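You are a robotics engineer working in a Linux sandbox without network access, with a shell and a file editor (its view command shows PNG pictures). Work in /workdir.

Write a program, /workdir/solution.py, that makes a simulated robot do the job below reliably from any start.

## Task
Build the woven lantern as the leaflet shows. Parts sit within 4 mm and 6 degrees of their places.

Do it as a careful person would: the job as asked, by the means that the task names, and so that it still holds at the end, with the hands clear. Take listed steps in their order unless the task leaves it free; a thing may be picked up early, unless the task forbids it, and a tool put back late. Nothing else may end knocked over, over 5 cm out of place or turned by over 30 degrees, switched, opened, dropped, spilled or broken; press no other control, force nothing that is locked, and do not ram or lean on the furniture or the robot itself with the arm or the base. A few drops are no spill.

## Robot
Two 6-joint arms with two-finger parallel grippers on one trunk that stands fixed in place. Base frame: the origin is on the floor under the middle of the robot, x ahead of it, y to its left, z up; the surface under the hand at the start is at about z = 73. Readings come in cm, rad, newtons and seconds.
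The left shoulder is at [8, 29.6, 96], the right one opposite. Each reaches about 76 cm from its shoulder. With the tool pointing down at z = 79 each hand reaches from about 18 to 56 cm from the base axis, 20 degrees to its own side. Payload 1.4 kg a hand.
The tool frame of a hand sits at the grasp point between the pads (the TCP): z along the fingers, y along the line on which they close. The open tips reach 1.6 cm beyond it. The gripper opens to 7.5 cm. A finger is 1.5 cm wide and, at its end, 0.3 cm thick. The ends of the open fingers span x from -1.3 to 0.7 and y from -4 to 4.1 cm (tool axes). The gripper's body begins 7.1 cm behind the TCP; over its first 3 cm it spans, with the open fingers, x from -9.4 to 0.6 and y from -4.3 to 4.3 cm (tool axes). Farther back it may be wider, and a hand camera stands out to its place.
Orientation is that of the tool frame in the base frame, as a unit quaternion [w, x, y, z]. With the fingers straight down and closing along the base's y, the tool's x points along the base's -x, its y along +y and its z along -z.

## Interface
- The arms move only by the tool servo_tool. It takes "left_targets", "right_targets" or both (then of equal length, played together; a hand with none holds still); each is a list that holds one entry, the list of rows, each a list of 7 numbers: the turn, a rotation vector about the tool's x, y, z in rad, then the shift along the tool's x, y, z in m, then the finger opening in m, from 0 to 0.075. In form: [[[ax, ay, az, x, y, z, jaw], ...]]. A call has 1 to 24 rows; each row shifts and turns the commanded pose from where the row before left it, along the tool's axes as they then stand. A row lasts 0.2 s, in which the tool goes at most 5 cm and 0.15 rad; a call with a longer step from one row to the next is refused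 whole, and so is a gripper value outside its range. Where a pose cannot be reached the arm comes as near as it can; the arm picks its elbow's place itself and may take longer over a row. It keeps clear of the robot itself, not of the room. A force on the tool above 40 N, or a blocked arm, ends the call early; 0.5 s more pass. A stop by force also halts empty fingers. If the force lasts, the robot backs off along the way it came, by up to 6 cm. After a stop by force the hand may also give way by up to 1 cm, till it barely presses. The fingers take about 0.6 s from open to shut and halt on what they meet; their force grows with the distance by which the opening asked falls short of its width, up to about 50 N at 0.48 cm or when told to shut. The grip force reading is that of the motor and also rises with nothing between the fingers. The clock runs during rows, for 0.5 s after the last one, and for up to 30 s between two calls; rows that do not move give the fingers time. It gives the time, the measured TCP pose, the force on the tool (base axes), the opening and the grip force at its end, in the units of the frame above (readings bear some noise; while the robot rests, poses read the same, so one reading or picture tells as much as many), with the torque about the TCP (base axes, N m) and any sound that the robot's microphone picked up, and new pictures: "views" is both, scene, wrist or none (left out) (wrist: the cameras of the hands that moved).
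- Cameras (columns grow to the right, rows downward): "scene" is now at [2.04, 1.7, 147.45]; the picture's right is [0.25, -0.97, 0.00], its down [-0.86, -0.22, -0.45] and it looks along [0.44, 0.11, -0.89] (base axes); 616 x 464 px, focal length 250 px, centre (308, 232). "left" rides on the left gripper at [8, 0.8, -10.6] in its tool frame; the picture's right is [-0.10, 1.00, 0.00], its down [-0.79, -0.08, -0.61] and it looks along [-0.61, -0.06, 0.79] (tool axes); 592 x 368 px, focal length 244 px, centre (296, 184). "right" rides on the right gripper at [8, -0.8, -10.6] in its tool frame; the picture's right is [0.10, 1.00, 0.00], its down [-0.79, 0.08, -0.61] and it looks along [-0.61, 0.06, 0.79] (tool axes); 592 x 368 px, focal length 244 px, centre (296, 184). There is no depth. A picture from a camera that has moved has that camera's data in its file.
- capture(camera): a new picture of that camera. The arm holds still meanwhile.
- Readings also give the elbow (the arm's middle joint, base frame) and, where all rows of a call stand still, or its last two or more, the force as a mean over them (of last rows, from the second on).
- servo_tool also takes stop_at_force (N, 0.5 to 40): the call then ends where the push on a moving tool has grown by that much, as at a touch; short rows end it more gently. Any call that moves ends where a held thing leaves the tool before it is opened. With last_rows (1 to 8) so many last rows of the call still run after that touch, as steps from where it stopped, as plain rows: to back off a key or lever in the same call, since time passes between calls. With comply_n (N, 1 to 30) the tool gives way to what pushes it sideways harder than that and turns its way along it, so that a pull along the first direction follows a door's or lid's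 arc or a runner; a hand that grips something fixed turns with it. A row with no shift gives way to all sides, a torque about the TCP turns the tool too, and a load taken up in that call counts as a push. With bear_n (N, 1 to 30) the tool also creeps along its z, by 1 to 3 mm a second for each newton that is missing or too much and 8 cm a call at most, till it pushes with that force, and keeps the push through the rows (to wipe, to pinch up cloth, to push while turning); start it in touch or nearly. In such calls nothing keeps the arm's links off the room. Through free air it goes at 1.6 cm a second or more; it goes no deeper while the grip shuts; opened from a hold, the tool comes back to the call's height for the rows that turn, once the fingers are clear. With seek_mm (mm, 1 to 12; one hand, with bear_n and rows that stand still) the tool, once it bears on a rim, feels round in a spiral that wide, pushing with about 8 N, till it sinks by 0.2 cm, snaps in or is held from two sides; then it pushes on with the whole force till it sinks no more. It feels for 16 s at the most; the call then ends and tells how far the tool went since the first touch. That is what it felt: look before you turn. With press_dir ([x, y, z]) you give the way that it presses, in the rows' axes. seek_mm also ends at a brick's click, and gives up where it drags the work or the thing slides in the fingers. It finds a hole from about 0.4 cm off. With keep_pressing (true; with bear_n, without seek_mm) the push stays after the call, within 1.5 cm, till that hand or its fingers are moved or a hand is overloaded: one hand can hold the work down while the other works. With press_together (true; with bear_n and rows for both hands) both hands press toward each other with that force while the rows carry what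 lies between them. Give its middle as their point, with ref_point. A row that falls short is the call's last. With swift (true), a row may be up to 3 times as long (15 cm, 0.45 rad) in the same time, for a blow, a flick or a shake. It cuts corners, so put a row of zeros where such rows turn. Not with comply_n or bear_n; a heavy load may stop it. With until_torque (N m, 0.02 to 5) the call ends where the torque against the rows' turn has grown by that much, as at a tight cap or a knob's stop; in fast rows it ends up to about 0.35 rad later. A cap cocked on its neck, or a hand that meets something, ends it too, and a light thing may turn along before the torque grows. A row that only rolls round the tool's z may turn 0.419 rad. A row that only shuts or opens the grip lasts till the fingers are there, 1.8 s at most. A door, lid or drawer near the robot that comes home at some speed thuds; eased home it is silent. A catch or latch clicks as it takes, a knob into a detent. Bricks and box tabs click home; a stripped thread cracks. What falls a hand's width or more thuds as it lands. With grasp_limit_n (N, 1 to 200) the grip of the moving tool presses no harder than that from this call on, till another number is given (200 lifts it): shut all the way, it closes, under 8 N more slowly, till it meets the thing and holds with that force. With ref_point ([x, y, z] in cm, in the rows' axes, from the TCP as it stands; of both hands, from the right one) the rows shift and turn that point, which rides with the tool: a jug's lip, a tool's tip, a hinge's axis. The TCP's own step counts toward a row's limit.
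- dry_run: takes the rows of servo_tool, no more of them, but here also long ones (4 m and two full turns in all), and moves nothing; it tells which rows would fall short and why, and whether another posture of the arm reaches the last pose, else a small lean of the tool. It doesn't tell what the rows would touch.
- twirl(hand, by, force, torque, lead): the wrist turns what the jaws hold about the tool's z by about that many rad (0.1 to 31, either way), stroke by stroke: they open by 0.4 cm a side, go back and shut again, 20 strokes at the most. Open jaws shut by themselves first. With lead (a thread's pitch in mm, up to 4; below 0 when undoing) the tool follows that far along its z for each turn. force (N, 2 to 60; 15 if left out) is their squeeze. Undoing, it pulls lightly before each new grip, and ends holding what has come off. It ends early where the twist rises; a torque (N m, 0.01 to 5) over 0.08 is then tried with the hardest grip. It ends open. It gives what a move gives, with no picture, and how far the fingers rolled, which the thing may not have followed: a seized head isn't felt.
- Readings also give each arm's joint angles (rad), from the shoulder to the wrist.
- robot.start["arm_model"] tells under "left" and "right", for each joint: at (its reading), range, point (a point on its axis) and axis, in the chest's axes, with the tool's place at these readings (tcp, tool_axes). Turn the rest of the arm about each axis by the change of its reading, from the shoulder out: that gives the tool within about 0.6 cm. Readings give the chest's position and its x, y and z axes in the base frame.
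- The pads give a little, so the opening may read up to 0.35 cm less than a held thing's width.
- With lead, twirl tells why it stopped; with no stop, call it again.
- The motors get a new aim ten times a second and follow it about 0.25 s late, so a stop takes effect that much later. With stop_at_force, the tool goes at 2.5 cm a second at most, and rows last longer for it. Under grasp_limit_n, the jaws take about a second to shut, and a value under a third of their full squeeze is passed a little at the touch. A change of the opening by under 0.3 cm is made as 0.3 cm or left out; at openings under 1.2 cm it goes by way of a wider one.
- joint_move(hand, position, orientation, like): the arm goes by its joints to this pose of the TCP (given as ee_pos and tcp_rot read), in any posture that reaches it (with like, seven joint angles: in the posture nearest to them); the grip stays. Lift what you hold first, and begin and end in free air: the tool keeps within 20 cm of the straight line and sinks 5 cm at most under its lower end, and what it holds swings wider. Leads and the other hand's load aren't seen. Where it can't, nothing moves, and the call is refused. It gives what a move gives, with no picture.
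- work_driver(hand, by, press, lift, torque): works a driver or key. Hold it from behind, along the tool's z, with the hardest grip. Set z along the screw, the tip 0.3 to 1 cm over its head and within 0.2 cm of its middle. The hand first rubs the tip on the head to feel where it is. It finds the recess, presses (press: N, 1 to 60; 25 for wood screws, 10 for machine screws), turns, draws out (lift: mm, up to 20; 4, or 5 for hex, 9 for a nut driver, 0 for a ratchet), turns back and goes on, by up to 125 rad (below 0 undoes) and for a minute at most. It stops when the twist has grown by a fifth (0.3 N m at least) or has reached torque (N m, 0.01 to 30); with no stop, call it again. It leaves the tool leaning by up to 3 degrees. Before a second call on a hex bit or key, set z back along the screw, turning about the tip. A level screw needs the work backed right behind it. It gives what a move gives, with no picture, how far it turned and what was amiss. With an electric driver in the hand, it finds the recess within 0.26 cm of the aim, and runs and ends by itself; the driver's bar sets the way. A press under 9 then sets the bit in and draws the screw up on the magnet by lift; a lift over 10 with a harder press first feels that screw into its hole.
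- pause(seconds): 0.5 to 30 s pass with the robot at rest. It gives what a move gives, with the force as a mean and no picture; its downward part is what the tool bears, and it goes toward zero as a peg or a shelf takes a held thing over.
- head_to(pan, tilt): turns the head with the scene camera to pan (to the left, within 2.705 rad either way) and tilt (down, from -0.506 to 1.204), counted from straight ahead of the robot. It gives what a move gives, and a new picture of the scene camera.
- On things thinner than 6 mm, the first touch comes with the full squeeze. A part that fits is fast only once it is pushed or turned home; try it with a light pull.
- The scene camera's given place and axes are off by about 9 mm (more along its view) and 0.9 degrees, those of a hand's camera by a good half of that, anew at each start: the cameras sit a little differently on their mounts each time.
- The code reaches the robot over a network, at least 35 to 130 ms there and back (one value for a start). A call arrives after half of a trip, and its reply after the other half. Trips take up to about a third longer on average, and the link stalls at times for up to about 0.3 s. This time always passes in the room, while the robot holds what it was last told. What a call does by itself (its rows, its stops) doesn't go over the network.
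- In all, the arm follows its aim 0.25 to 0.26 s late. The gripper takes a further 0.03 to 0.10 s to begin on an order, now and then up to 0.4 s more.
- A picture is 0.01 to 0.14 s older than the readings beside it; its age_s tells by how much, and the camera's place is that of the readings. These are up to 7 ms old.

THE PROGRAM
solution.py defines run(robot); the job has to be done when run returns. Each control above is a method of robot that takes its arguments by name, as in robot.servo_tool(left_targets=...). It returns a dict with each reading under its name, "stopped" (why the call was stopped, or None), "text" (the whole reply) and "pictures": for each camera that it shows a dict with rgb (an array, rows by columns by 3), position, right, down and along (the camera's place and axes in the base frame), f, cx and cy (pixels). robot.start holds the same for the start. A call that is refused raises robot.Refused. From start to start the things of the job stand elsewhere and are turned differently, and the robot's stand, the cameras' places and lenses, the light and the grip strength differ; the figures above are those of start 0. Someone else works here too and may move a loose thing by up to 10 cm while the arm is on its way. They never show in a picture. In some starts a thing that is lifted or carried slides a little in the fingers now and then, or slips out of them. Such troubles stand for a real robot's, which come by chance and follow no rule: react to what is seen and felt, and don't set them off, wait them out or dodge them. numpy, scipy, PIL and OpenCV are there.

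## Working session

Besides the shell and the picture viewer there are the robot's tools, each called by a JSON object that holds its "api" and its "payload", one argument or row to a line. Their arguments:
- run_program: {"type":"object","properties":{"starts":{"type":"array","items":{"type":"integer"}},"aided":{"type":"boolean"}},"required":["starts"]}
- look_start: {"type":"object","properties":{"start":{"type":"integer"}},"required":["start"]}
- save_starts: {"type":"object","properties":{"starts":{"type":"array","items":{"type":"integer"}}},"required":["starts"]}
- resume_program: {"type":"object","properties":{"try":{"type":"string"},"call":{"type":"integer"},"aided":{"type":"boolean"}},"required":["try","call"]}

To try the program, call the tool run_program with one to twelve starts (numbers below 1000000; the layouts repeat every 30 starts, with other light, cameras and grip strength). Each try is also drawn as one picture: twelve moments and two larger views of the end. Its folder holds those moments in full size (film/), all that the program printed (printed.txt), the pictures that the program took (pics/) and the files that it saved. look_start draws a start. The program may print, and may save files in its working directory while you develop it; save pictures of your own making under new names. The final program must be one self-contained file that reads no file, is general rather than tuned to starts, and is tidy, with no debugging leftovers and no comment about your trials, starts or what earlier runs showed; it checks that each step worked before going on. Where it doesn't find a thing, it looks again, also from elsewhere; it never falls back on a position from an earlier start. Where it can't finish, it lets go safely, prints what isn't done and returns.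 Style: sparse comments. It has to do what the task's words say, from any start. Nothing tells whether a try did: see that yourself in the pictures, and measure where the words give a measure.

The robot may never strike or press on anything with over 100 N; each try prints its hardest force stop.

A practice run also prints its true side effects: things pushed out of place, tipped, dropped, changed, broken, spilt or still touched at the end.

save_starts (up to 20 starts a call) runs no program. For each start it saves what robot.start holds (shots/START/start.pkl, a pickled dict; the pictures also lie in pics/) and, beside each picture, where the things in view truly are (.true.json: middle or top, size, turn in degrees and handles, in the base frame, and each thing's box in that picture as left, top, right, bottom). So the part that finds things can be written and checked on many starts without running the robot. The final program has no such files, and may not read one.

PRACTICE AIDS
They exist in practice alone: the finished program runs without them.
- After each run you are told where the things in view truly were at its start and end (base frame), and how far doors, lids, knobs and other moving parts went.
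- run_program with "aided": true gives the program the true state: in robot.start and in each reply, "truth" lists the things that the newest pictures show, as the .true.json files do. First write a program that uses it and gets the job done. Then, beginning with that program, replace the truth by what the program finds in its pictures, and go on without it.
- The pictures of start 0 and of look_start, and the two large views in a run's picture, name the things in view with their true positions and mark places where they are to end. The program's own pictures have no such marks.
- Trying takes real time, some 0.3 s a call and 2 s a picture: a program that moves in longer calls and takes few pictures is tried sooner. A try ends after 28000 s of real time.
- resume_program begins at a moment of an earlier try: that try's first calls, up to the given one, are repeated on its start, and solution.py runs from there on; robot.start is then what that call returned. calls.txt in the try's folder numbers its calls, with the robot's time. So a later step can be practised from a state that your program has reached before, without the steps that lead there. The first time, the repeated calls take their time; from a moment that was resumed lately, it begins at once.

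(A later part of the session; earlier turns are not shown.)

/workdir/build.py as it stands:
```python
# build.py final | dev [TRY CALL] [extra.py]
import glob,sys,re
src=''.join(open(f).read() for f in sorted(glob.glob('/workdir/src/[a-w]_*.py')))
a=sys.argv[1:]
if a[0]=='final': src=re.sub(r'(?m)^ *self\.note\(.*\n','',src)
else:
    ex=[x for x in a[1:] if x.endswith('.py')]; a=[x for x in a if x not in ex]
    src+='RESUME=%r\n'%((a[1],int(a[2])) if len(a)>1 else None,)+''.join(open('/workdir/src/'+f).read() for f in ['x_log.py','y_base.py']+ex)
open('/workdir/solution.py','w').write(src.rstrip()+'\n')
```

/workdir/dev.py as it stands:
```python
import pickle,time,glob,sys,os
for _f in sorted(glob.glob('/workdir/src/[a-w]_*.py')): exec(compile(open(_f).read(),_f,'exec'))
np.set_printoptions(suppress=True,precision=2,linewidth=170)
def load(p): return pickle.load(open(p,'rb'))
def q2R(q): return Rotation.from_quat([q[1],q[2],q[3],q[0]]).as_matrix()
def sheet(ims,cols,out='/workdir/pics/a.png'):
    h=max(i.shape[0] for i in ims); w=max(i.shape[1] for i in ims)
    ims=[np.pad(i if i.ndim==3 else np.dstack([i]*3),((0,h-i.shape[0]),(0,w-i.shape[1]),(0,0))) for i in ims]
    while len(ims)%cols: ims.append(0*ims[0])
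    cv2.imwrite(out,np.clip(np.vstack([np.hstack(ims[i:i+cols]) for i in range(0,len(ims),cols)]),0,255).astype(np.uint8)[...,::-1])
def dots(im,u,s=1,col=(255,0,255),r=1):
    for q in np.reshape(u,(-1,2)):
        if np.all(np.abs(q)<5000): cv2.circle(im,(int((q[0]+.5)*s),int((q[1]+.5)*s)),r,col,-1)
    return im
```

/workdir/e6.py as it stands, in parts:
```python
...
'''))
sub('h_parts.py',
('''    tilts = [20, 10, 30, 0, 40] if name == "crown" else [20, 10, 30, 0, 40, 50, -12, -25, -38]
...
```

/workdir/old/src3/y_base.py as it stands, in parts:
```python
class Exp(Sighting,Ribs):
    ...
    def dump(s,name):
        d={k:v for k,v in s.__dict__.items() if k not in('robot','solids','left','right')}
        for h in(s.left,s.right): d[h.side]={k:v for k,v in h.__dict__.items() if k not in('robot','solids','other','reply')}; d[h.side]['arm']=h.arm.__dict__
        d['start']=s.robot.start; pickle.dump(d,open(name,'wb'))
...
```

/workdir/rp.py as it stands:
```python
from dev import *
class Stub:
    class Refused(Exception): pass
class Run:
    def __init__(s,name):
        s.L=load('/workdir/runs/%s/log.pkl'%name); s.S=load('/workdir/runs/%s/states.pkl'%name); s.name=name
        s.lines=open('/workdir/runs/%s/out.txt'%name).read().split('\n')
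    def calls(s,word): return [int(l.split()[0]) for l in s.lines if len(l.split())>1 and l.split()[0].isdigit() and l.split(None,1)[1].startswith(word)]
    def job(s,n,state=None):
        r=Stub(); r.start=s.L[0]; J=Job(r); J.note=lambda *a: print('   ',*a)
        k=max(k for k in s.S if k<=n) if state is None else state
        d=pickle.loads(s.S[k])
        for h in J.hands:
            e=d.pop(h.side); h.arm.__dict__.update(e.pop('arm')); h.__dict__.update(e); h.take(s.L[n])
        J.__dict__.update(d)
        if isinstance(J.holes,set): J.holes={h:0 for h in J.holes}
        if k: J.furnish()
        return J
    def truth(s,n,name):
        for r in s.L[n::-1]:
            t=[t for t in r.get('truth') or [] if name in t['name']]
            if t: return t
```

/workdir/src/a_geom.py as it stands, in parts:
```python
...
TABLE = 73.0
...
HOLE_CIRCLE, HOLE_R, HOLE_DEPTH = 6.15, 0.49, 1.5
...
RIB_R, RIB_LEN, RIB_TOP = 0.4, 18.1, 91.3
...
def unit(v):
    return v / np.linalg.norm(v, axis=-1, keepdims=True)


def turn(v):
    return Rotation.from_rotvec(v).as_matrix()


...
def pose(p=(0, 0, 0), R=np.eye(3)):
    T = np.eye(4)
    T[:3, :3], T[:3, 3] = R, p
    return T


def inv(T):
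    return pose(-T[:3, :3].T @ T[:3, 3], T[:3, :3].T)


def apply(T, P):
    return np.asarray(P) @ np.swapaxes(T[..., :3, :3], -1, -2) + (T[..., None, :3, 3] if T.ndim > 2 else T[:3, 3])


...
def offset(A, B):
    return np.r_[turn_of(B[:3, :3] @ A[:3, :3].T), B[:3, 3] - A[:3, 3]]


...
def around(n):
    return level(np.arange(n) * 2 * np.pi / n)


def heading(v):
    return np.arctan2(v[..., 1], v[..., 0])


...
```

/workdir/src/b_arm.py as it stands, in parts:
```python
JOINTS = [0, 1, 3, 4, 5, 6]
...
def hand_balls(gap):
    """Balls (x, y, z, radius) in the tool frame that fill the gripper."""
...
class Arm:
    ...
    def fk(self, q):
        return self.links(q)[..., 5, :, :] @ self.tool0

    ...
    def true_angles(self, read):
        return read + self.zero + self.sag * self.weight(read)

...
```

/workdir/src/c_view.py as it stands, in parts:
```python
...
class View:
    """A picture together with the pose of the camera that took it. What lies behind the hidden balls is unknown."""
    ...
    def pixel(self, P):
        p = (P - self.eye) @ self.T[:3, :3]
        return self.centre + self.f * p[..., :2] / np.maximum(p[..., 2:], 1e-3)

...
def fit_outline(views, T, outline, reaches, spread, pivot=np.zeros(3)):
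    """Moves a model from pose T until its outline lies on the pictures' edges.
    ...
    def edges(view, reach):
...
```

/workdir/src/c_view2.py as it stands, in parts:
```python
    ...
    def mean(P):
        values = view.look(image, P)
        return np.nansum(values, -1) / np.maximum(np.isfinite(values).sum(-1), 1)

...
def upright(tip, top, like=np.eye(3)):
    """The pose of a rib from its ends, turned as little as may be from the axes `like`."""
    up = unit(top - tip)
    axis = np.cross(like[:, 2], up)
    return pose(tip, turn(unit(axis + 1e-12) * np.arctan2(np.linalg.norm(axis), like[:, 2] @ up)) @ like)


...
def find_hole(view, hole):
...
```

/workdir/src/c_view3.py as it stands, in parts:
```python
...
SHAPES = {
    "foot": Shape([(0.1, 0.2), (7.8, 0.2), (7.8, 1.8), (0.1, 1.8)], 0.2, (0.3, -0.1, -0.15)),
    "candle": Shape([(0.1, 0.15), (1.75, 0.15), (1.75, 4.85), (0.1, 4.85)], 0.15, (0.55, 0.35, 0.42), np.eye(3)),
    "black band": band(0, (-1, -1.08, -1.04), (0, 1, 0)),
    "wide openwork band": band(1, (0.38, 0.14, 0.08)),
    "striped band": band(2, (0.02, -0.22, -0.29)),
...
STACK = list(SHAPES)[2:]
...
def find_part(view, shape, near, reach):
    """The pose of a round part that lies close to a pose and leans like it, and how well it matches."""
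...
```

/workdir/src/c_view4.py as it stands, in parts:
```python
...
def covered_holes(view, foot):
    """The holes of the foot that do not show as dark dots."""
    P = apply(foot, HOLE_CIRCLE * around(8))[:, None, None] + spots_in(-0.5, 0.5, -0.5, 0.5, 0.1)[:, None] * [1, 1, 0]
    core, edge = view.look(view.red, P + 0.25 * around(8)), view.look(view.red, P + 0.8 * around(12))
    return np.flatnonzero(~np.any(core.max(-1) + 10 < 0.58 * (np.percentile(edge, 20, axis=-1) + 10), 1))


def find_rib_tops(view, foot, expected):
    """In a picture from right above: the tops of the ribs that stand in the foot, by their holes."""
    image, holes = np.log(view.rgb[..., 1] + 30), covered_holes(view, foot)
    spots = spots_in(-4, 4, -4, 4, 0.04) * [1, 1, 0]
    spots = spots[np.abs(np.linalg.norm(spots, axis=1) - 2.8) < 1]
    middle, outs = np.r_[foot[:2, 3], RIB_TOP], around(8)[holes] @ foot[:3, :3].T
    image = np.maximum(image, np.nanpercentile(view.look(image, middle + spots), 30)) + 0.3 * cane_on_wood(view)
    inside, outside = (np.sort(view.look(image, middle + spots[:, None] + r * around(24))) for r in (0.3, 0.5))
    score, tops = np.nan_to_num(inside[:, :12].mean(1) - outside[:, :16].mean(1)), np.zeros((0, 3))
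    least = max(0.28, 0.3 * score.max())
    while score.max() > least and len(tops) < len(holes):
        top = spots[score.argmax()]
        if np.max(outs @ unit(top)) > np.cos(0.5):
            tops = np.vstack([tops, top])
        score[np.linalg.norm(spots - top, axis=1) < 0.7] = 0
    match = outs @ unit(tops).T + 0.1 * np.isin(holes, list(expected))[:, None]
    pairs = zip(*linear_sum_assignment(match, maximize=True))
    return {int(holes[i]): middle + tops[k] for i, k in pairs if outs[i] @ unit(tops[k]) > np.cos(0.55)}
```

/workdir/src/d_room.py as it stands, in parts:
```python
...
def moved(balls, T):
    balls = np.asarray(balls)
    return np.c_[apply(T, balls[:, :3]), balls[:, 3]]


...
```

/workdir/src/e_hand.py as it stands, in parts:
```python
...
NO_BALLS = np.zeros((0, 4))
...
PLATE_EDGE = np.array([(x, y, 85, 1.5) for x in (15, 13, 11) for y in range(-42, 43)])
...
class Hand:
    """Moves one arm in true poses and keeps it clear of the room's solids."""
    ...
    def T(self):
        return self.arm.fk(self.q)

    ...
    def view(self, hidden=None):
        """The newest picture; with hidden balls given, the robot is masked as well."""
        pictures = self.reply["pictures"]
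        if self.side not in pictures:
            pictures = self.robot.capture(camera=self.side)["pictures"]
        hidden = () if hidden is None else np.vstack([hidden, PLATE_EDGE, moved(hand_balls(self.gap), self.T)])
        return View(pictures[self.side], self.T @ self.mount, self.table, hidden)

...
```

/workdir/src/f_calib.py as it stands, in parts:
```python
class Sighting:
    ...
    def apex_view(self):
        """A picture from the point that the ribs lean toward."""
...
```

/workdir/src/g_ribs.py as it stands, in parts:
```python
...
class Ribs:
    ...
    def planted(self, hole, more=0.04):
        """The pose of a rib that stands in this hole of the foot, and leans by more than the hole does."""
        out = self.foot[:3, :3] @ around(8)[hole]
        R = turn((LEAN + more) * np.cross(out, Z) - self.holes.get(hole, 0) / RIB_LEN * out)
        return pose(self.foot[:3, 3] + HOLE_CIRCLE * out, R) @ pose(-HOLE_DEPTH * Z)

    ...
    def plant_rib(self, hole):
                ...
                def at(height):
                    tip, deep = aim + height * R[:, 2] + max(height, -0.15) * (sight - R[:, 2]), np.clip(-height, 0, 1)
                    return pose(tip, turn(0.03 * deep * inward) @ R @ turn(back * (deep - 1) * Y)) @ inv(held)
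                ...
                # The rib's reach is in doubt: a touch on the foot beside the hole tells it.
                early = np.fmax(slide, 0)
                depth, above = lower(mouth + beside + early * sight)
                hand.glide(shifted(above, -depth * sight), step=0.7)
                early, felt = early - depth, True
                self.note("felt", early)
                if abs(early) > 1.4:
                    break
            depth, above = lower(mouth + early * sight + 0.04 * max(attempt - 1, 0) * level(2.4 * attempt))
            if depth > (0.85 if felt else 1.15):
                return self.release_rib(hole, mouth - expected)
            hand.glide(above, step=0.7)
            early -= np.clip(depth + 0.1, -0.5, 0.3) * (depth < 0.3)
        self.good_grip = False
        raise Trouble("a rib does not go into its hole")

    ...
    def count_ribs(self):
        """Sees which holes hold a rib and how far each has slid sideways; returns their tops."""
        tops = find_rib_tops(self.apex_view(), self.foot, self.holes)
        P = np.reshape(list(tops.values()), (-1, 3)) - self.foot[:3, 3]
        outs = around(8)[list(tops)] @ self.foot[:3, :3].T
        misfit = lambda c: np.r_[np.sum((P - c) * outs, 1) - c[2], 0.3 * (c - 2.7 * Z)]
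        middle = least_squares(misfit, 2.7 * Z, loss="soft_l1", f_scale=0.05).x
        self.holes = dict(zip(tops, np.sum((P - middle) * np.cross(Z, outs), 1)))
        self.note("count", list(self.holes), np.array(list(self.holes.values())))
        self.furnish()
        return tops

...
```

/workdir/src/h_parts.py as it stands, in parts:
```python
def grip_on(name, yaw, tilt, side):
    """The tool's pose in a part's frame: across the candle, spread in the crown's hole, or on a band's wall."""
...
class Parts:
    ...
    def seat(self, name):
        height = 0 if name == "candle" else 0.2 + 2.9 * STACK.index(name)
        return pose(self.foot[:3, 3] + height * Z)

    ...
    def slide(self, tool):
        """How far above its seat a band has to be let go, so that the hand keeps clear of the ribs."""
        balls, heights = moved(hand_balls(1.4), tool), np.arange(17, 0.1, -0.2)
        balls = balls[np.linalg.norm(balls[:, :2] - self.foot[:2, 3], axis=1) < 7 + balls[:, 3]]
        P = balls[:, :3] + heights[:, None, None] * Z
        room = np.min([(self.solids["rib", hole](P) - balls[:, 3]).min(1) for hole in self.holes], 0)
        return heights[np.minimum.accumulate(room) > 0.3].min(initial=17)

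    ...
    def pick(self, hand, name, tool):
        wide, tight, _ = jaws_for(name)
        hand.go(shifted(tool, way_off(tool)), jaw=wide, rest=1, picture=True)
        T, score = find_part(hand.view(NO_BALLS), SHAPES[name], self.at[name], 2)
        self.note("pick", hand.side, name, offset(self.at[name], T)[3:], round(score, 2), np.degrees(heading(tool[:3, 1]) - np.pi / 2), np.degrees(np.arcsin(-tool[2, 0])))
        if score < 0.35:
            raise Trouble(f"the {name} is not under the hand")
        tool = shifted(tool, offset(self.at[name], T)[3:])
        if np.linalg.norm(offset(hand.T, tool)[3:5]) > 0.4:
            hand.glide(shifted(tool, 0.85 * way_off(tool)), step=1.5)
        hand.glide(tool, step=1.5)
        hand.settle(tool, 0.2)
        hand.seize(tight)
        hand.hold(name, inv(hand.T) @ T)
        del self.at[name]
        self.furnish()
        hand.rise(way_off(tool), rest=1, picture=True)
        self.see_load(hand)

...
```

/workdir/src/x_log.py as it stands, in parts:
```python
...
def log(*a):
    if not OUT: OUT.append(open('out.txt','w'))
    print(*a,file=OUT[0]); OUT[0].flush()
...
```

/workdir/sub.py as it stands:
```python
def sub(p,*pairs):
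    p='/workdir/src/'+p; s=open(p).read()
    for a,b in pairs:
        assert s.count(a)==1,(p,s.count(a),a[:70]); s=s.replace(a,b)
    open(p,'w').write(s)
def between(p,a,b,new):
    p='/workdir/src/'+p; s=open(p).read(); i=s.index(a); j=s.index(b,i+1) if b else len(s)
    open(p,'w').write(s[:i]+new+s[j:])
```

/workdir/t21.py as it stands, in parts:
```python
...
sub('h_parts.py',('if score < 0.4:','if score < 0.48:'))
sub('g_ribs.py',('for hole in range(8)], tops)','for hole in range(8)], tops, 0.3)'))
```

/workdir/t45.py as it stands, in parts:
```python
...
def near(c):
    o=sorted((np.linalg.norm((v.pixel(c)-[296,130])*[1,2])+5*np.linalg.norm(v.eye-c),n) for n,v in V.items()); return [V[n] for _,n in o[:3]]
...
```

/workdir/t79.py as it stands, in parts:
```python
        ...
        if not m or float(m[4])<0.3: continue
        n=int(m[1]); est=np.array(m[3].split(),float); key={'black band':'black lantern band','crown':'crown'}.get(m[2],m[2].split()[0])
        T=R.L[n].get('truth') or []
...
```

View /workdir/pics/a.png

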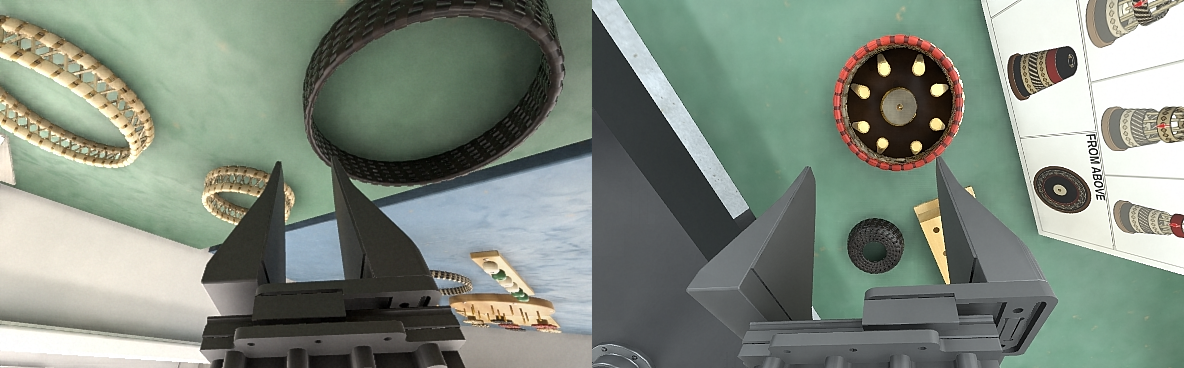

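```bash
cd /workdir && python3 - <<'E'
import sys; sys.argv=['x']
from rp import *
B=Run('043_start123'); J=B.job(483); print(covered_holes(J.left.view(),J.foot))
A=Run('043_start144'); ims=[]
J=A.job(313); near=J.at['black band']; print('scene',near[:3,3],'foot',J.foot[:3,3],A.truth(313,'foot')[0]['centre'])
v=J.left.view(NO_BALLS); T,s=find_part(v,SHAPES['black band'],near,4); print(T[:3,3],s)
ims.append(dots(np.nan_to_num(v.rgb).copy(),v.pixel(apply(T,SHAPES['black band'].edges(apply(inv(T),v.eye))[0]))))
J=A.job(314); v=J.left.view(NO_BALLS)
for reach in (2,4,11):
    U,s=find_part(v,SHAPES['black band'],T,reach); print(reach,U[:3,3],s)
ims.append(dots(np.nan_to_num(v.rgb).copy(),v.pixel(apply(T,SHAPES['black band'].edges(apply(inv(T),v.eye))[0]))))
sheet(ims,2)
E
grep -h " pick " runs/04*/out.txt | grep -o "\] [0-9.]* " | sort | uniq -c | awk '{printf "%s:%s ",$3,$1}'
```

```text
[0 2 3 4 5 6 7]
scene [31.16 59.39 73.  ] foot [48.76 19.79 75.  ] [49.1, 19.9, 74.5]
[30.22 60.69 73.03] 0.8731888731320698
2 [29.16 59.79 73.14] 0.37529903391133185
4 [29.16 59.79 73.14] 0.37529903391133185
11 [28.95 60.04 73.04] 0.3747235595524966
0.05:1 0.07:1 0.35:1 0.37:1 0.38:1 0.54:2 0.55:1 0.56:3 0.57:2 0.58:1 0.59:1 0.61:1 0.62:4 0.65:2 0.67:2 0.69:4 0.7:2 0.71:4 0.72:3 0.73:5 0.74:2 0.75:1 0.76:5 0.77:2 0.78:8 0.79:3 0.8:1 0.81:3 0.82:3 0.83:4 0.84:2 0.85:2 0.86:1 0.87:3 0.88:3 0.89:4 0.9:3 0.91:2 0.93:1 0.94:4 0.95:3 0.96:3 0.97:3 0.98:1 0.99:2 
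```

View /workdir/pics/a.png

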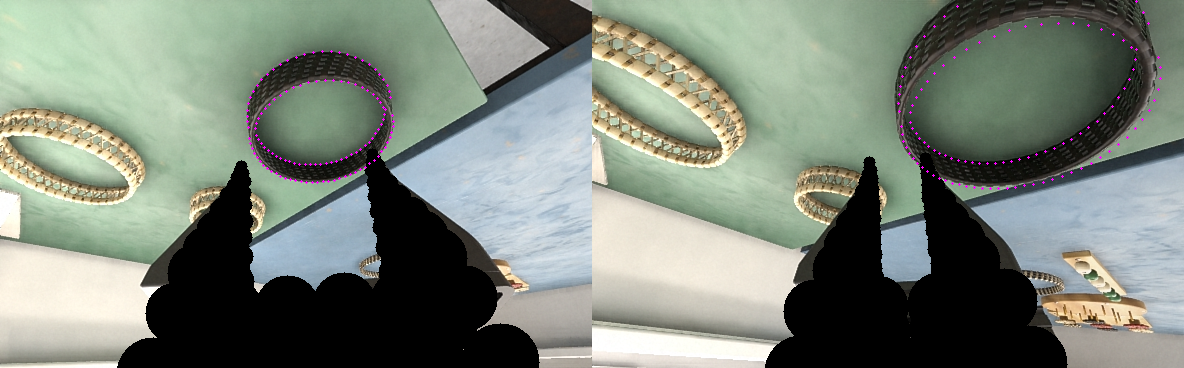

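```bash
cd /workdir && cat > t84.py <<'E'
from rp import *
import re
D=[]
for d in sorted(glob.glob('runs/03[6-9]*')+glob.glob('runs/04*')):
    R=Run(d[5:])
    for k,l in enumerate(R.lines):
        m=re.match(r'(\d+) pick (\w+) (.*?) \[(.*?)\] ([\d.]+)',l)
        if not m: continue
        n,side,name=int(m[1]),m[2],m[3]
        J=R.job(n); h=getattr(J,side)
        if not h.calibrated:
            later=[s for s in R.S if s>n]
            if not later: continue
            J=R.job(n,min(later)); h=getattr(J,side)
        nxt=[x for x in R.lines[k+1:k+4] if ' held ' in x]; dz=np.nan
        if nxt:
            mm=re.search(r'\[(.*?)\] ([\d.]+)',nxt[0]); o=np.array(mm[1].split(),float)
            if float(mm[2])>0.4: dz=(h.T[:3,:3]@o[3:])[2]
        guess=pose([*apply(h.T,[0,0,5])[:2],TABLE])
        D.append(dict(key=d[5:8]+d[14:]+':%d'%n,name=name,side=side,pic=R.L[n]['pictures'][side],T=h.T@h.mount,table=h.table,hid=np.vstack([PLATE_EDGE,moved(hand_balls(h.gap),h.T)]),guess=guess,dz=dz,score=float(m[5])))
pickle.dump(D,open('pick2.pkl','wb')); print(len(D))
E
cat > t85.py <<'E'
from dev import *
import collections
res=collections.defaultdict(list)
for d in load('pick2.pkl'):
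    v=View(d['pic'],d['T'],d['table'],d['hid']); sh=SHAPES[d['name']]
    T,s=find_part(v,sh,d['guess'],10)
    if s<0.3: continue
    q0=fit_outline([v],T,sh.outline,(2,),[1e-4]*6)[2]
    U,_,q=fit_outline([v],T,sh.outline,(10,6,4,3,2),[0.012]*3+[1,1,0.6],sh.height*Z)
    top=apply(U,sh.height*Z)-apply(T,sh.height*Z)
    res[d['name'][:4]].append((T[2,3]-TABLE,T[2,3]-TABLE+top[2],d['dz']+T[2,3]-TABLE,q0,q))
    if abs(top[2])>0.3 or abs(d['dz'])>0.35 or q0<0.4: print(d['key'],d['side'][0],d['name'][:5],'s %.2f q %.2f>%.2f'%(s,q0,q),top,'dz %.2f'%d['dz'],np.degrees(offset(T,U)[:2]))
for k,r in res.items():
    r=np.array(r); ok=np.isfinite(r[:,2]); print(k,len(r),'old err',np.std(r[ok,0]-r[ok,2]).round(2),np.mean(r[ok,0]-r[ok,2]).round(2),'new',np.std(r[ok,1]-r[ok,2]).round(2),np.mean(r[ok,1]-r[ok,2]).round(2),'q',r[:,3:].mean(0))
E
time python3 t84.py && time python3 t85.py
```

```text
Traceback (most recent call last):
  File "/workdir/t84.py", line 17, in <module>
    mm=re.search(r'\[(.*?)\] ([\d.]+)',nxt[0]); o=np.array(mm[1].split(),float)
                                                           ~~^^^
TypeError: 'NoneType' object is not subscriptable

real	0m5.138s
user	0m4.256s
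sys	0m0.890s
```

```bash
cd /workdir && sed -i "s/if ' held ' in x\]/if re.match(r'\\\\d+ held ',x)]/" t84.py && time python3 t84.py && time python3 t85.py
```

```text
148
036104:409 l strip s 0.58 q 0.37>0.32 [ 0.04 -0.   -0.03] dz 0.19 [-0.23  0.65]
037100:376 l strip s 0.50 q 0.39>0.47 [ 0.02  0.02 -0.01] dz 0.05 [-0.62  0.27]
037113:385 l black s 0.35 q 0.20>0.57 [ 0.93 -0.07  0.06] dz nan [ 1.92 -4.12]
037113:395 l black s 0.82 q 0.31>0.92 [ 0.01 -0.06 -0.  ] dz 0.36 [1.42 0.09]
03869:294 l black s 0.67 q 0.58>0.69 [ 0.01 -0.04  0.01] dz 0.44 [1.04 0.16]
03989:244 l black s 0.62 q 0.19>0.63 [-0.36 -0.33  0.22] dz nan [1.43 0.15]
03989:265 l black s 0.37 q 0.26>0.33 [-0.    0.19  0.4 ] dz nan [-2.25 -1.88]
040151:13 l candl s 0.72 q 0.50>0.96 [ 0.06 -0.11 -0.33] dz 0.00 [0.04 0.45]
042128:357 l narro s 0.89 q 0.62>0.81 [ 0.04 -0.06  0.  ] dz 0.38 [1.25 0.85]
042140:32 l candl s 0.95 q 0.89>0.98 [ 0.02 -0.07  0.  ] dz 0.51 [0.91 0.32]
042140:314 l strip s 0.54 q 0.25>0.52 [-0.02  0.11  0.07] dz 0.10 [-1.04  0.3 ]
043131:299 l black s 0.41 q 0.23>0.70 [ 0.33  0.23 -0.15] dz 0.02 [ 0.93 -0.04]
043131:325 l strip s 0.46 q 0.29>0.47 [-0.1   0.26  0.08] dz nan [-0.61  0.41]
043131:336 l strip s 0.58 q 0.37>0.49 [-0.07  0.22  0.06] dz nan [-0.86  0.28]
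043135:283 l black s 0.74 q 0.59>0.85 [ 0.03 -0.08  0.03] dz 0.42 [1.57 0.97]
043138:341 l black s 0.35 q 0.16>0.45 [ 0.46  0.53 -0.53] dz 0.17 [ 3.74 -3.71]
043144:314 l black s 0.36 q 0.15>0.49 [0.36 0.15 0.11] dz nan [ 0.3  -2.44]
043144:329 l black s 0.36 q 0.18>0.60 [0.43 0.14 0.11] dz 0.24 [-0.16 -2.72]
043144:380 l strip s 0.56 q 0.35>0.55 [-0.    0.13  0.05] dz nan [-1.05  1.05]
043146:397 l wide  s 0.77 q 0.52>0.63 [ 0.01 -0.05  0.02] dz 0.37 [1.09 0.43]
043146:421 l strip s 0.39 q 0.10>0.51 [-0.03  0.33  0.7 ] dz 0.16 [-1.25  0.26]
cand 26 old err 0.12 -0.01 new 0.13 -0.03 q [0.95 0.97]
blac 22 old err 0.16 -0.19 new 0.19 -0.22 q [0.45 0.68]
wide 18 old err 0.1 -0.16 new 0.09 -0.16 q [0.63 0.7 ]
stri 24 old err 0.07 -0.12 new 0.16 -0.09 q [0.44 0.54]
narr 18 old err 0.11 -0.17 new 0.11 -0.16 q [0.59 0.68]
red  17 old err 0.06 -0.15 new 0.06 -0.16 q [0.85 0.92]
crow 21 old err 0.08 0.0 new 0.07 0.01 q [0.76 0.93]
real	0m16.587s
user	0m14.918s
sys	0m1.502s

real	0m45.194s
user	0m44.460s
sys	0m0.900s
```

```bash
cd /workdir && python3 - <<'E'
s=open('t84.py').read()
s=s.replace("        guess=pose(","""        key={'black band':'black lantern band','crown':'crown'}.get(name,name.split()[0]); mv=np.nan; G=None
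        for i in range(n+1,n+9):
            if R.L[i][side+'_finger_gap']<1.0 and 'band' in name:
                a,b=R.truth(n,key),R.truth(i,key); G=getattr(R.job(i,min([s for s in R.S if s>n]+[n]) if side=='right' and min([s for s in R.S if s>n]+[n])>n else None),side).T
                if a and b: mv=(np.array(b[0]['centre'])-a[0]['centre'])@unit(G[:3,1]*[1,1,0])
                break
        guess=pose(""").replace("dz=dz,","dz=dz,mv=mv,G=G,")
s=s.replace("getattr(R.job(i,min([s for s in R.S if s>n]+[n]) if side=='right' and min([s for s in R.S if s>n]+[n])>n else None),side).T","h.arm.fk(h.arm.true_angles(np.array(R.L[i][side+'_joint angles'])[JOINTS]))")
open('t84.py','w').write(s)
E
python3 t84.py; cat > t85.py <<'E'
from dev import *
rows=[]
for d in load('pick2.pkl'):
    if d['G'] is None or not abs(d['mv'])<2: continue
    v=View(d['pic'],d['T'],d['table'],d['hid']); sh=SHAPES[d['name']]
    T,s=find_part(v,sh,d['guess'],10)
    if s<0.3: continue
    g=apply(inv(T),apply(d['G'],[0,0,.85])); y=unit(d['G'][:3,1]*[1,1,0])
    def lat(U):
        p=apply(inv(U),apply(d['G'],[0,0,.85])); return (np.hypot(*p[:2])-np.interp(p[2],*sh.profile.T[::-1]))*np.sign(g@y)
    row=[d['mv'],d['dz']+T[2,3]-TABLE,lat(T),T[2,3]-TABLE,s]
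    for tilt,z in ((0.012,0.6),(0.03,0.3),(0.03,0.1),(0.03,0.03)):
        U,_,q=fit_outline([v],pose([*T[:2,3],TABLE]),sh.outline,(12,8,5,3,2),[tilt]*3+[1,1,z],sh.height*Z)
        row+=[lat(U),apply(U,g)[2]-g[2]-TABLE,q]
    rows.append(row)
    if s<0.5 or abs(d['mv'])>0.45: print(d['key'],d['name'][:3],np.array(row))
r=np.array(rows); print(len(r))
for k in range(2,r.shape[1],3): print('lat',np.std(r[:,0]-r[:,k]).round(3),np.abs(r[:,0]-r[:,k]).max().round(2),'z',np.nanstd(r[:,1]-r[:,k+1]).round(3),np.nanmax(np.abs(r[:,1]-r[:,k+1])).round(2),'q',np.percentile(r[:,k+2],[0,5,50]))
E
python3 t85.py
```

```text
148
037100:376 str [0.12 0.3  0.05 0.25 0.5  0.05 0.19 0.47 0.05 0.17 0.44 0.06 0.15 0.44 0.15 0.04 0.33]
03989:265 bla [-0.31   nan  0.36  0.14  0.37  0.18  0.67  0.31  0.04  1.47  0.63  0.32  0.53  0.33  0.26 -0.5   0.28]
043131:299 bla [-0.01  0.23 -0.12  0.21  0.41  0.01  0.03  0.72  0.02 -0.1   0.67  0.    0.03  0.66 -0.    0.02  0.69]
043131:351 nar [0.5  0.21 0.2  0.12 0.84 0.21 0.23 0.79 0.21 0.25 0.76 0.22 0.24 0.75 0.24 0.18 0.78]
043138:341 bla [-0.06  0.32 -0.24  0.16  0.35 -0.08 -0.31  0.45 -0.03 -0.78  0.49 -0.09 -0.71  0.47 -0.27  0.28  0.33]
043144:329 bla [ 0.65  0.22  0.4  -0.02  0.36  0.65  0.21  0.6   0.63  0.1   0.67  0.63  0.12  0.61  0.64  0.11  0.65]
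043146:421 str [ 0.    0.35 -0.1   0.2   0.39 -0.02  0.94  0.51 -0.03  0.93  0.53 -0.05  0.89  0.5  -0.06 -0.22  0.2 ]
96
lat 0.153 0.67 z 0.106 0.44 q [0.35 0.48 0.72]
lat 0.145 0.49 z 0.129 0.63 q [0.31 0.46 0.69]
lat 0.142 0.38 z 0.17 1.1 q [0.34 0.48 0.68]
lat 0.155 0.63 z 0.166 1.03 q [0.33 0.47 0.67]
lat 0.188 0.66 z 0.213 0.91 q [0.19 0.21 0.66]
```

```bash
cd /workdir && cat > q.py <<'E'
from sub import *
sub('c_view4.py',
('''def find_rib_tops(view, foot, expected):
    """In a picture from right above: the tops of the ribs that stand in the foot, by their holes."""
    image, holes = np.log(view.rgb[..., 1] + 30), covered_holes(view, foot)
''','''def find_rib_tops(view, foot, holes, expected):
    """In a picture from right above: the tops of the ribs that stand in these holes of the foot."""
    image = np.log(view.rgb[..., 1] + 30)
'''))
sub('g_ribs.py',
("""        tops = find_rib_tops(self.apex_view(), self.foot, self.holes)
""","""        view = self.apex_view()
        holes = np.arange(8) if STACK[0] in self.placed else covered_holes(view, self.foot)
        tops = find_rib_tops(view, self.foot, holes, self.holes)
"""))
sub('h_parts.py',("if score < 0.35:","if score < 0.28:"))
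E
python3 q.py; awk '$1>=118 && $1<=232' runs/043_start146/out.txt | grep -vE "   top|sight" | awk '{ if ($2=="in") {last=$0} else { if (last) print last; last=""; print } }' | cut -c1-165
```

```text
122 over 1 0.66 [ 0.04  0.06 -0.  ] 1.0 [ 3.87 -0.02 16.59] [-0.52  0.   -0.97] 0.78 0.14
129    in -0.44 -0.16 [-0.   -0.08 -0.01] 9.3
132 over 1 0.66 [-0.01  0.06 -0.  ] 1.0 [ 3.88  0.01 16.57] [-0.53 -0.   -0.99] 0.74 0.02
139    in -0.28 0.07 [-0.06 -0.01 -0.01] 4.6
142 over 1 0.66 [-0.09  0.07 -0.  ] 1.0 [ 3.86 -0.02 16.58] [-0.53  0.   -0.98] 0.74 -0.01
149    in -0.21 0.14 [ 0.04 -0.01  0.  ] 4.2
152 over 1 0.66 [ 0.03  0.06 -0.  ] 1.0 [ 3.88 -0.02 16.59] [-0.52  0.   -0.97] 0.74 -0.01
161    in -0.17 0.09 [-0.01 -0.09 -0.01] 4.5
164 over 1 0.66 [ 0.1   0.09 -0.  ] 1.0 [ 3.88 -0.03 16.57] [-0.53  0.   -0.99] 0.65 0.02
169    in -0.21 0.08 [-0.01  0.03  0.  ] 5.4
172 over 1 0.66 [-0.01  0.07 -0.  ] 1.0 [ 3.87 -0.01 16.58] [-0.53  0.   -0.98] 0.74 -0.01
176    in -0.02 0.17 [-0.    0.05  0.01] 4.0
178 TROUBLE add_rib Trouble('a rib does not go into its hole') 
185 zero [-1.28  0.49 -0.04  1.78 -0.85  1.65] [ 0.49 -0.83  0.03] 0.7348398295627336
190 offer left [-0.15 -0.5   0.01] [0. 0. 0.] 1.6112576360597477
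198 survey {'crown': array([27.2, -0.8]), 'wide openwork band': array([44. , 41.2]), 'narrow openwork band': array([51.2, 59.2]), 'black band': array([27.6, 60.4]), 
199 foot [-0.    0.01  0.    0.03  0.11 -0.19] 0.8258928571428571
200 count [0, 6, 7] [ 0.23 -0.41  0.04]
205 offer right [-0.81  0.79 -0.44] [0.   0.   0.07] 1.5971054439463268
214 over 1 0.5 [ 0.09 -0.05 -0.  ] 1.0 [ 4.69 -0.01 16.97] [-0.4  0.  -0.4] 0.78 -0.34
```

```bash
cd /workdir && python3 - <<'E'
import sys; sys.argv=['x']
from rp import *
R=Run('043_start146'); ims=[]
for n,tip,top in ((122,[3.87,-0.02,16.59],[-0.52,0,-0.97]),(152,[3.88,-0.02,16.59],[-0.52,0,-0.97]),(214,[4.69,-0.01,16.97],[-0.4,0,-0.4])):
    J=R.job(n); h=J.left; v=h.view(); held=upright(np.array(tip),np.array(top)); T=h.T@held
    hole=find_hole(v,apply(J.planted(1),HOLE_DEPTH*Z))[0]
    c=((v.pixel(T[:3,3])+v.pixel(hole))/2).astype(int); x0,y0=c[0]-25,max(c[1]-20,0); k=9
    im=cv2.resize(v.rgb[y0:y0+50,x0:x0+50],None,fx=k,fy=k,interpolation=cv2.INTER_CUBIC)*1.3
    dots(im,v.pixel(apply(T,RIB_R*around(24)))-[x0,y0],k); dots(im,v.pixel(hole+HOLE_R*around(24))-[x0,y0],k,(0,255,255)); ims.append(im)
    print(n,h.read,T[:3,2],hole,R.truth(n,'foot')[0]['centre'])
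    rb=[t for t in R.L[n]['truth'] if 'rib' in t['name'] and t['centre'][2]>83]; print([(t['centre'],t['tilt']) for t in rb],apply(T,RIB_LEN/2*Z))
for n in (129,139,149,161,169,176):
    J=R.job(n); h=J.left; T=h.T@upright(np.array([3.87,-0.02,16.59]),np.array([-0.52,0,-0.97]))
    rb=min([t for t in R.L[n]['truth'] if 'rib' in t['name']],key=lambda t:np.linalg.norm(t['centre']-apply(T,RIB_LEN/2*Z)))
    print(n,T[:3,3]-apply(J.planted(1),HOLE_DEPTH*Z),rb['centre']-apply(T,RIB_LEN/2*Z),rb['tilt'],R.L[n]['left_contact_force'])
print(J.foot[:3,3],np.degrees(heading(J.foot[:3,0])),R.truth(n,'foot')[0])
sheet(ims,3)
E
```

```text
122 [0.3  0.46 1.45 0.99 1.96 0.63] [-0.05 -0.22  0.98] [48.3  24.35 75.  ] [45.9, 19.7, 74.5]
[([46.8, 24.1, 85.4], 13)] [47.01 23.16 85.11]
152 [0.29 0.47 1.44 1.   1.95 0.63] [-0.04 -0.21  0.98] [48.29 24.36 75.  ] [45.9, 19.7, 74.5]
[([46.8, 24.1, 85.4], 13)] [46.98 23.18 85.04]
214 [0.29 0.41 1.51 0.9  1.89 0.27] [-0.04 -0.22  0.98] [48.38 24.36 75.  ] [45.9, 19.7, 74.5]
[([46.7, 24.5, 84.9], 13)] [46.98 23.55 84.61]
129 [ 0.1   0.02 -0.17] [-0.25  0.8   0.35] 10 [0.0, -1.6, 9.2]
139 [ 0.04  0.08 -0.21] [-0.22  0.79  0.48] 10 [-1.7, -0.1, 4.5]
149 [ 0.02  0.06 -0.15] [-0.28  0.7   0.42] 10 [-1.2, -0.7, 4.1]
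161 [ 0.14  0.08 -0.17] [-0.23  0.68  0.44] 10 [-1.9, -0.2, 4.4]
169 [ 0.06  0.17 -0.19] [-0.21  0.7   0.46] 10 [-0.9, -0.3, 5.4]
176 [ 0.18  0.07 -0.11] [-0.14  0.74  0.39] 10 [1.1, -1.0, 4.0]
[45.87 18.63 75.  ] 22.11657257668838 {'name': 'drilled lantern foot', 'centre': [45.9, 19.7, 74.5], 'size': [16.0, 16.0, 3.1], 'yaw': 113.0, 'tilt': 0, 'foot_top_z': [73.0, 76.1]}
```

View /workdir/pics/a.png

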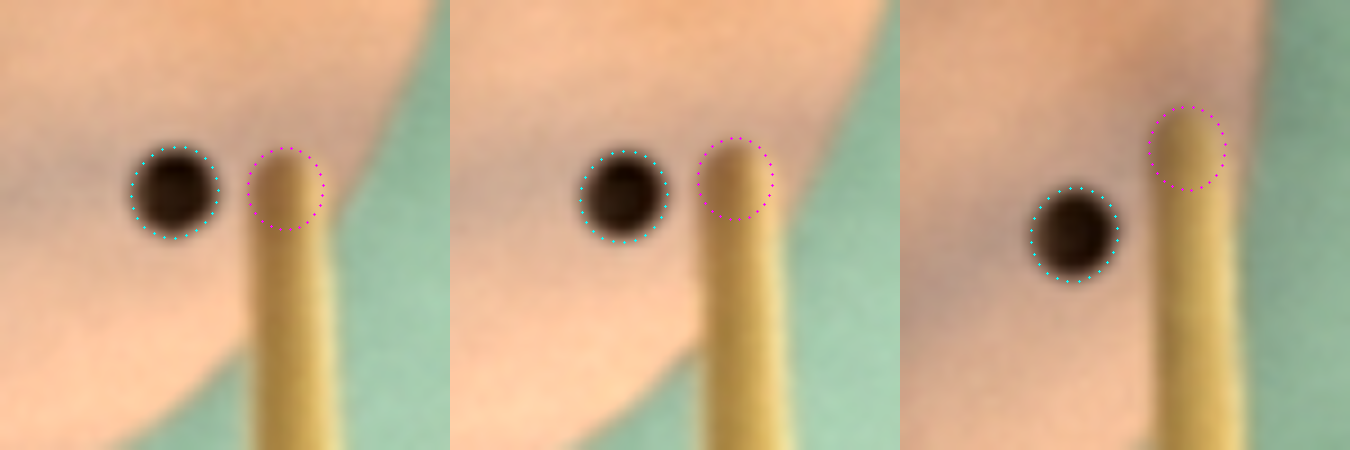

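```bash
cd /workdir && python3 - <<'E'
import glob,re,itertools
for d in sorted(glob.glob('runs/04*')+glob.glob('runs/03[6-8]*')):
    H=[l.split()[2] for l in open(d+'/out.txt') if re.match(r'\d+ over ',l)]
    print(d[5:8]+d[14:],''.join(str(len(list(g))) for k,g in itertools.groupby(H)),end=' | ')
E
echo; awk '$1>=214 && $1<=300' runs/043_start146/out.txt | grep -vE "   top|sight|count|STEP|rack" | awk '{ if ($2=="in") {last=$0} else { if (last) print last; last=""; print } }' | cut -c1-125;  awk '$1>=122 && $1<=140' runs/043_start146/out.txt | grep "  in" | cut -c1-80
```

```text
036104 21211111 | 03691 11118 | 037100 11112111 | 037113 11111111 | 03869 2111111 | 03889 1212111 | 040149 11121211 | 040151 11111211 | 041130 11221111 | 041137 21121111 | 042122 11112121 | 042128 12112111 | 042129 12121111 | 042140 11112111 | 043123 21111111 | 043131 21113111 | 043135 11111111 | 043138 21111111 | 043144 11312211 | 043146 21173111 | 
214 over 1 0.5 [ 0.09 -0.05 -0.  ] 1.0 [ 4.69 -0.01 16.97] [-0.4  0.  -0.4] 0.78 -0.34
228    in -2.35 -1.82 [0.03 0.26 0.04] 11.2
241 over 5 0.25 [ 0.18 -0.15 -0.  ] 1.0 [ 3.92  0.05 16.66] [-0.46 -0.   -0.9 ] 0.83 0.08
251    in -0.84 -0.25 [-0.03 -0.21  0.03] 8.7
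254 over 5 0.25 [ 0.08 -0.14 -0.  ] 1.0 [ 3.91  0.05 16.61] [-0.48 -0.   -0.95] 0.78 0.05
264    in -1.14 -0.59 [-0.18 -0.03  0.02] 9.1
267 over 5 0.25 [-0.03 -0.19 -0.  ] 1.0 [ 3.94  0.04 16.65] [-0.47 -0.   -0.91] 0.88 -0.04
276    in -0.37 -0.1 [ 0.06  0.04 -0.01] 4.5
278 felt -0.10480855163178775
124    in 1.01 1.1 [0.13 0.11 0.02] -0.1
125    in 0.66 0.79 [0.01 0.01 0.  ] -0.1
126    in 0.31 0.47 [ 0.05 -0.03 -0.  ] -0.5
127    in 0.06 0.13 [-0.03  0.03  0.  ] 0.6
128    in -0.19 -0.06 [ 0.09 -0.01  0.  ] 0.8
129    in -0.44 -0.16 [-0.   -0.08 -0.01] 9.3
134    in 0.92 0.95 [-0.16  0.11  0.01] -0.6
135    in 0.57 0.88 [0.16 0.04 0.02] -0.8
136    in 0.22 0.47 [-0.01 -0.07 -0.01] -0.0
137    in -0.03 0.26 [0.13 0.05 0.02] 0.3
138    in -0.03 0.19 [0.04 0.05 0.01] 0.2
139    in -0.28 0.07 [-0.06 -0.01 -0.01] 4.6
```

```bash
cd /workdir && python3 - <<'E'
import sys; sys.argv=['x']
from rp import *
R=Run('043_start131'); n=R.calls('STEP add_ring black')[0]; J=R.job(n); J.note=lambda *a:None
for name in STACK[:2]:
  out=[]
  for tilt in (-38,-25,-12,0,10,20,30,40,50,60,70):
    held=inv(grip_on(name,0,np.radians(tilt),1)); s=min(J.slide(J.seat(name)@pose(R=turn(y*Z))@inv(held)) for y in np.radians(np.arange(0,45,7.5)))
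    out.append('%d:%.1f'%(tilt,s))
  print(name,' '.join(out))
E
grep -h -A4 "slide black" runs/04*/out.txt | grep -E "slide|thud| off " | awk '/slide/{printf "\n%s ",$5} /thud/{printf "THUD "} /off/{printf "%s ",$0}' | cut -c1-70
```

```text
black band -38:6.8 -25:8.6 -12:9.0 0:9.2 10:9.2 20:9.0 30:8.8 40:8.4 50:7.8 60:6.2 70:4.4
wide openwork band -38:5.6 -25:6.8 -12:7.0 0:7.2 10:7.2 20:7.2 30:6.8 40:6.8 50:6.0 60:5.0 70:3.8

9.2 301 off [-0.08 -0.02  0.02] THUD 
9.6 343 off [-0.03 -0.06 -0.07] 
9.2 337 off [ 0.01 -0.08  0.05] 
9.6 316 off [ 0.09 -0.01 -0.  ] 
9.4 349 off [-0.03 -0.01 -0.03] 
9.6 299 off [0.03 0.01 0.06] THUD 
9.8 382 off [ 0.01  0.06 -0.03] 
9.8 291 off [-0.01  0.07 -0.05] 
9.6 299 off [-0.02  0.02 -0.07] THUD 
9.6 306 off [-0.06  0.05  0.01] THUD 
9.6 293 off [0.09 0.03 0.01] THUD 
9.6 349 off [-0.01 -0.08  0.  ] 
9.8 339 off [ 0.06  0.07 -0.03] 
9.4 391 off [ 0.04 -0.03  0.03] THUD 
```

```bash
cd /workdir && cat > q.py <<'E'
from sub import *
sub('g_ribs.py',("early * sight + 0.04 * max","early * sight + 0.05 * max"))
E
python3 q.py; cat > src/z_slip.py <<'E'
# dev: lets go of randomly chosen things on purpose. (name, nth hold, nth play, share of the way)
_play,_hold=Hand.play,Hand.hold; CNT={'play':0}; SLIPS=[]
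def hold(s,name,held):
    if name and name!=getattr(s,'holds',None) and not(name=='rib' and s.other.holds): CNT[name]=CNT.get(name,0)+1; CNT['play']=0
    _hold(s,name,held)
def play(s,aims,*a,**k):
    if not SLIPS:
        g=np.random.default_rng(int(sum(s.robot.start['left_ee_pos'])*100))
        SLIPS.append(('rib',int(g.integers(1,9)),2,g.random()))
        for name in g.choice(STACK,2,replace=False): SLIPS.append((str(name),1,2,g.random()))
        log(0,'SLIPS',SLIPS)
    if s.holds and len(aims):
        CNT['play']+=1
        for name,n,p,u in SLIPS:
            if (name,n,p)==(s.holds,CNT[s.holds],CNT['play']):
                _play(s,aims[:int(u*len(aims))+1])
                j=s.jaw; w=0.6 if name=='crown' else s.gap+0.8
                s.robot.servo_tool(**{s.side+'_targets':[[[0]*6+[w/100]]*4+[[0]*6+[j/100]]*3]}); log(s.robot.n(),'SLIP',name,s.T[:3,3])
                _play(s,[],rest=1)
    _play(s,aims,*a,**k)
Hand.play,Hand.hold=play,hold
E
python3 build.py dev z_slip.py && python3 -c "import solution" && echo ok
```

```text
ok
```

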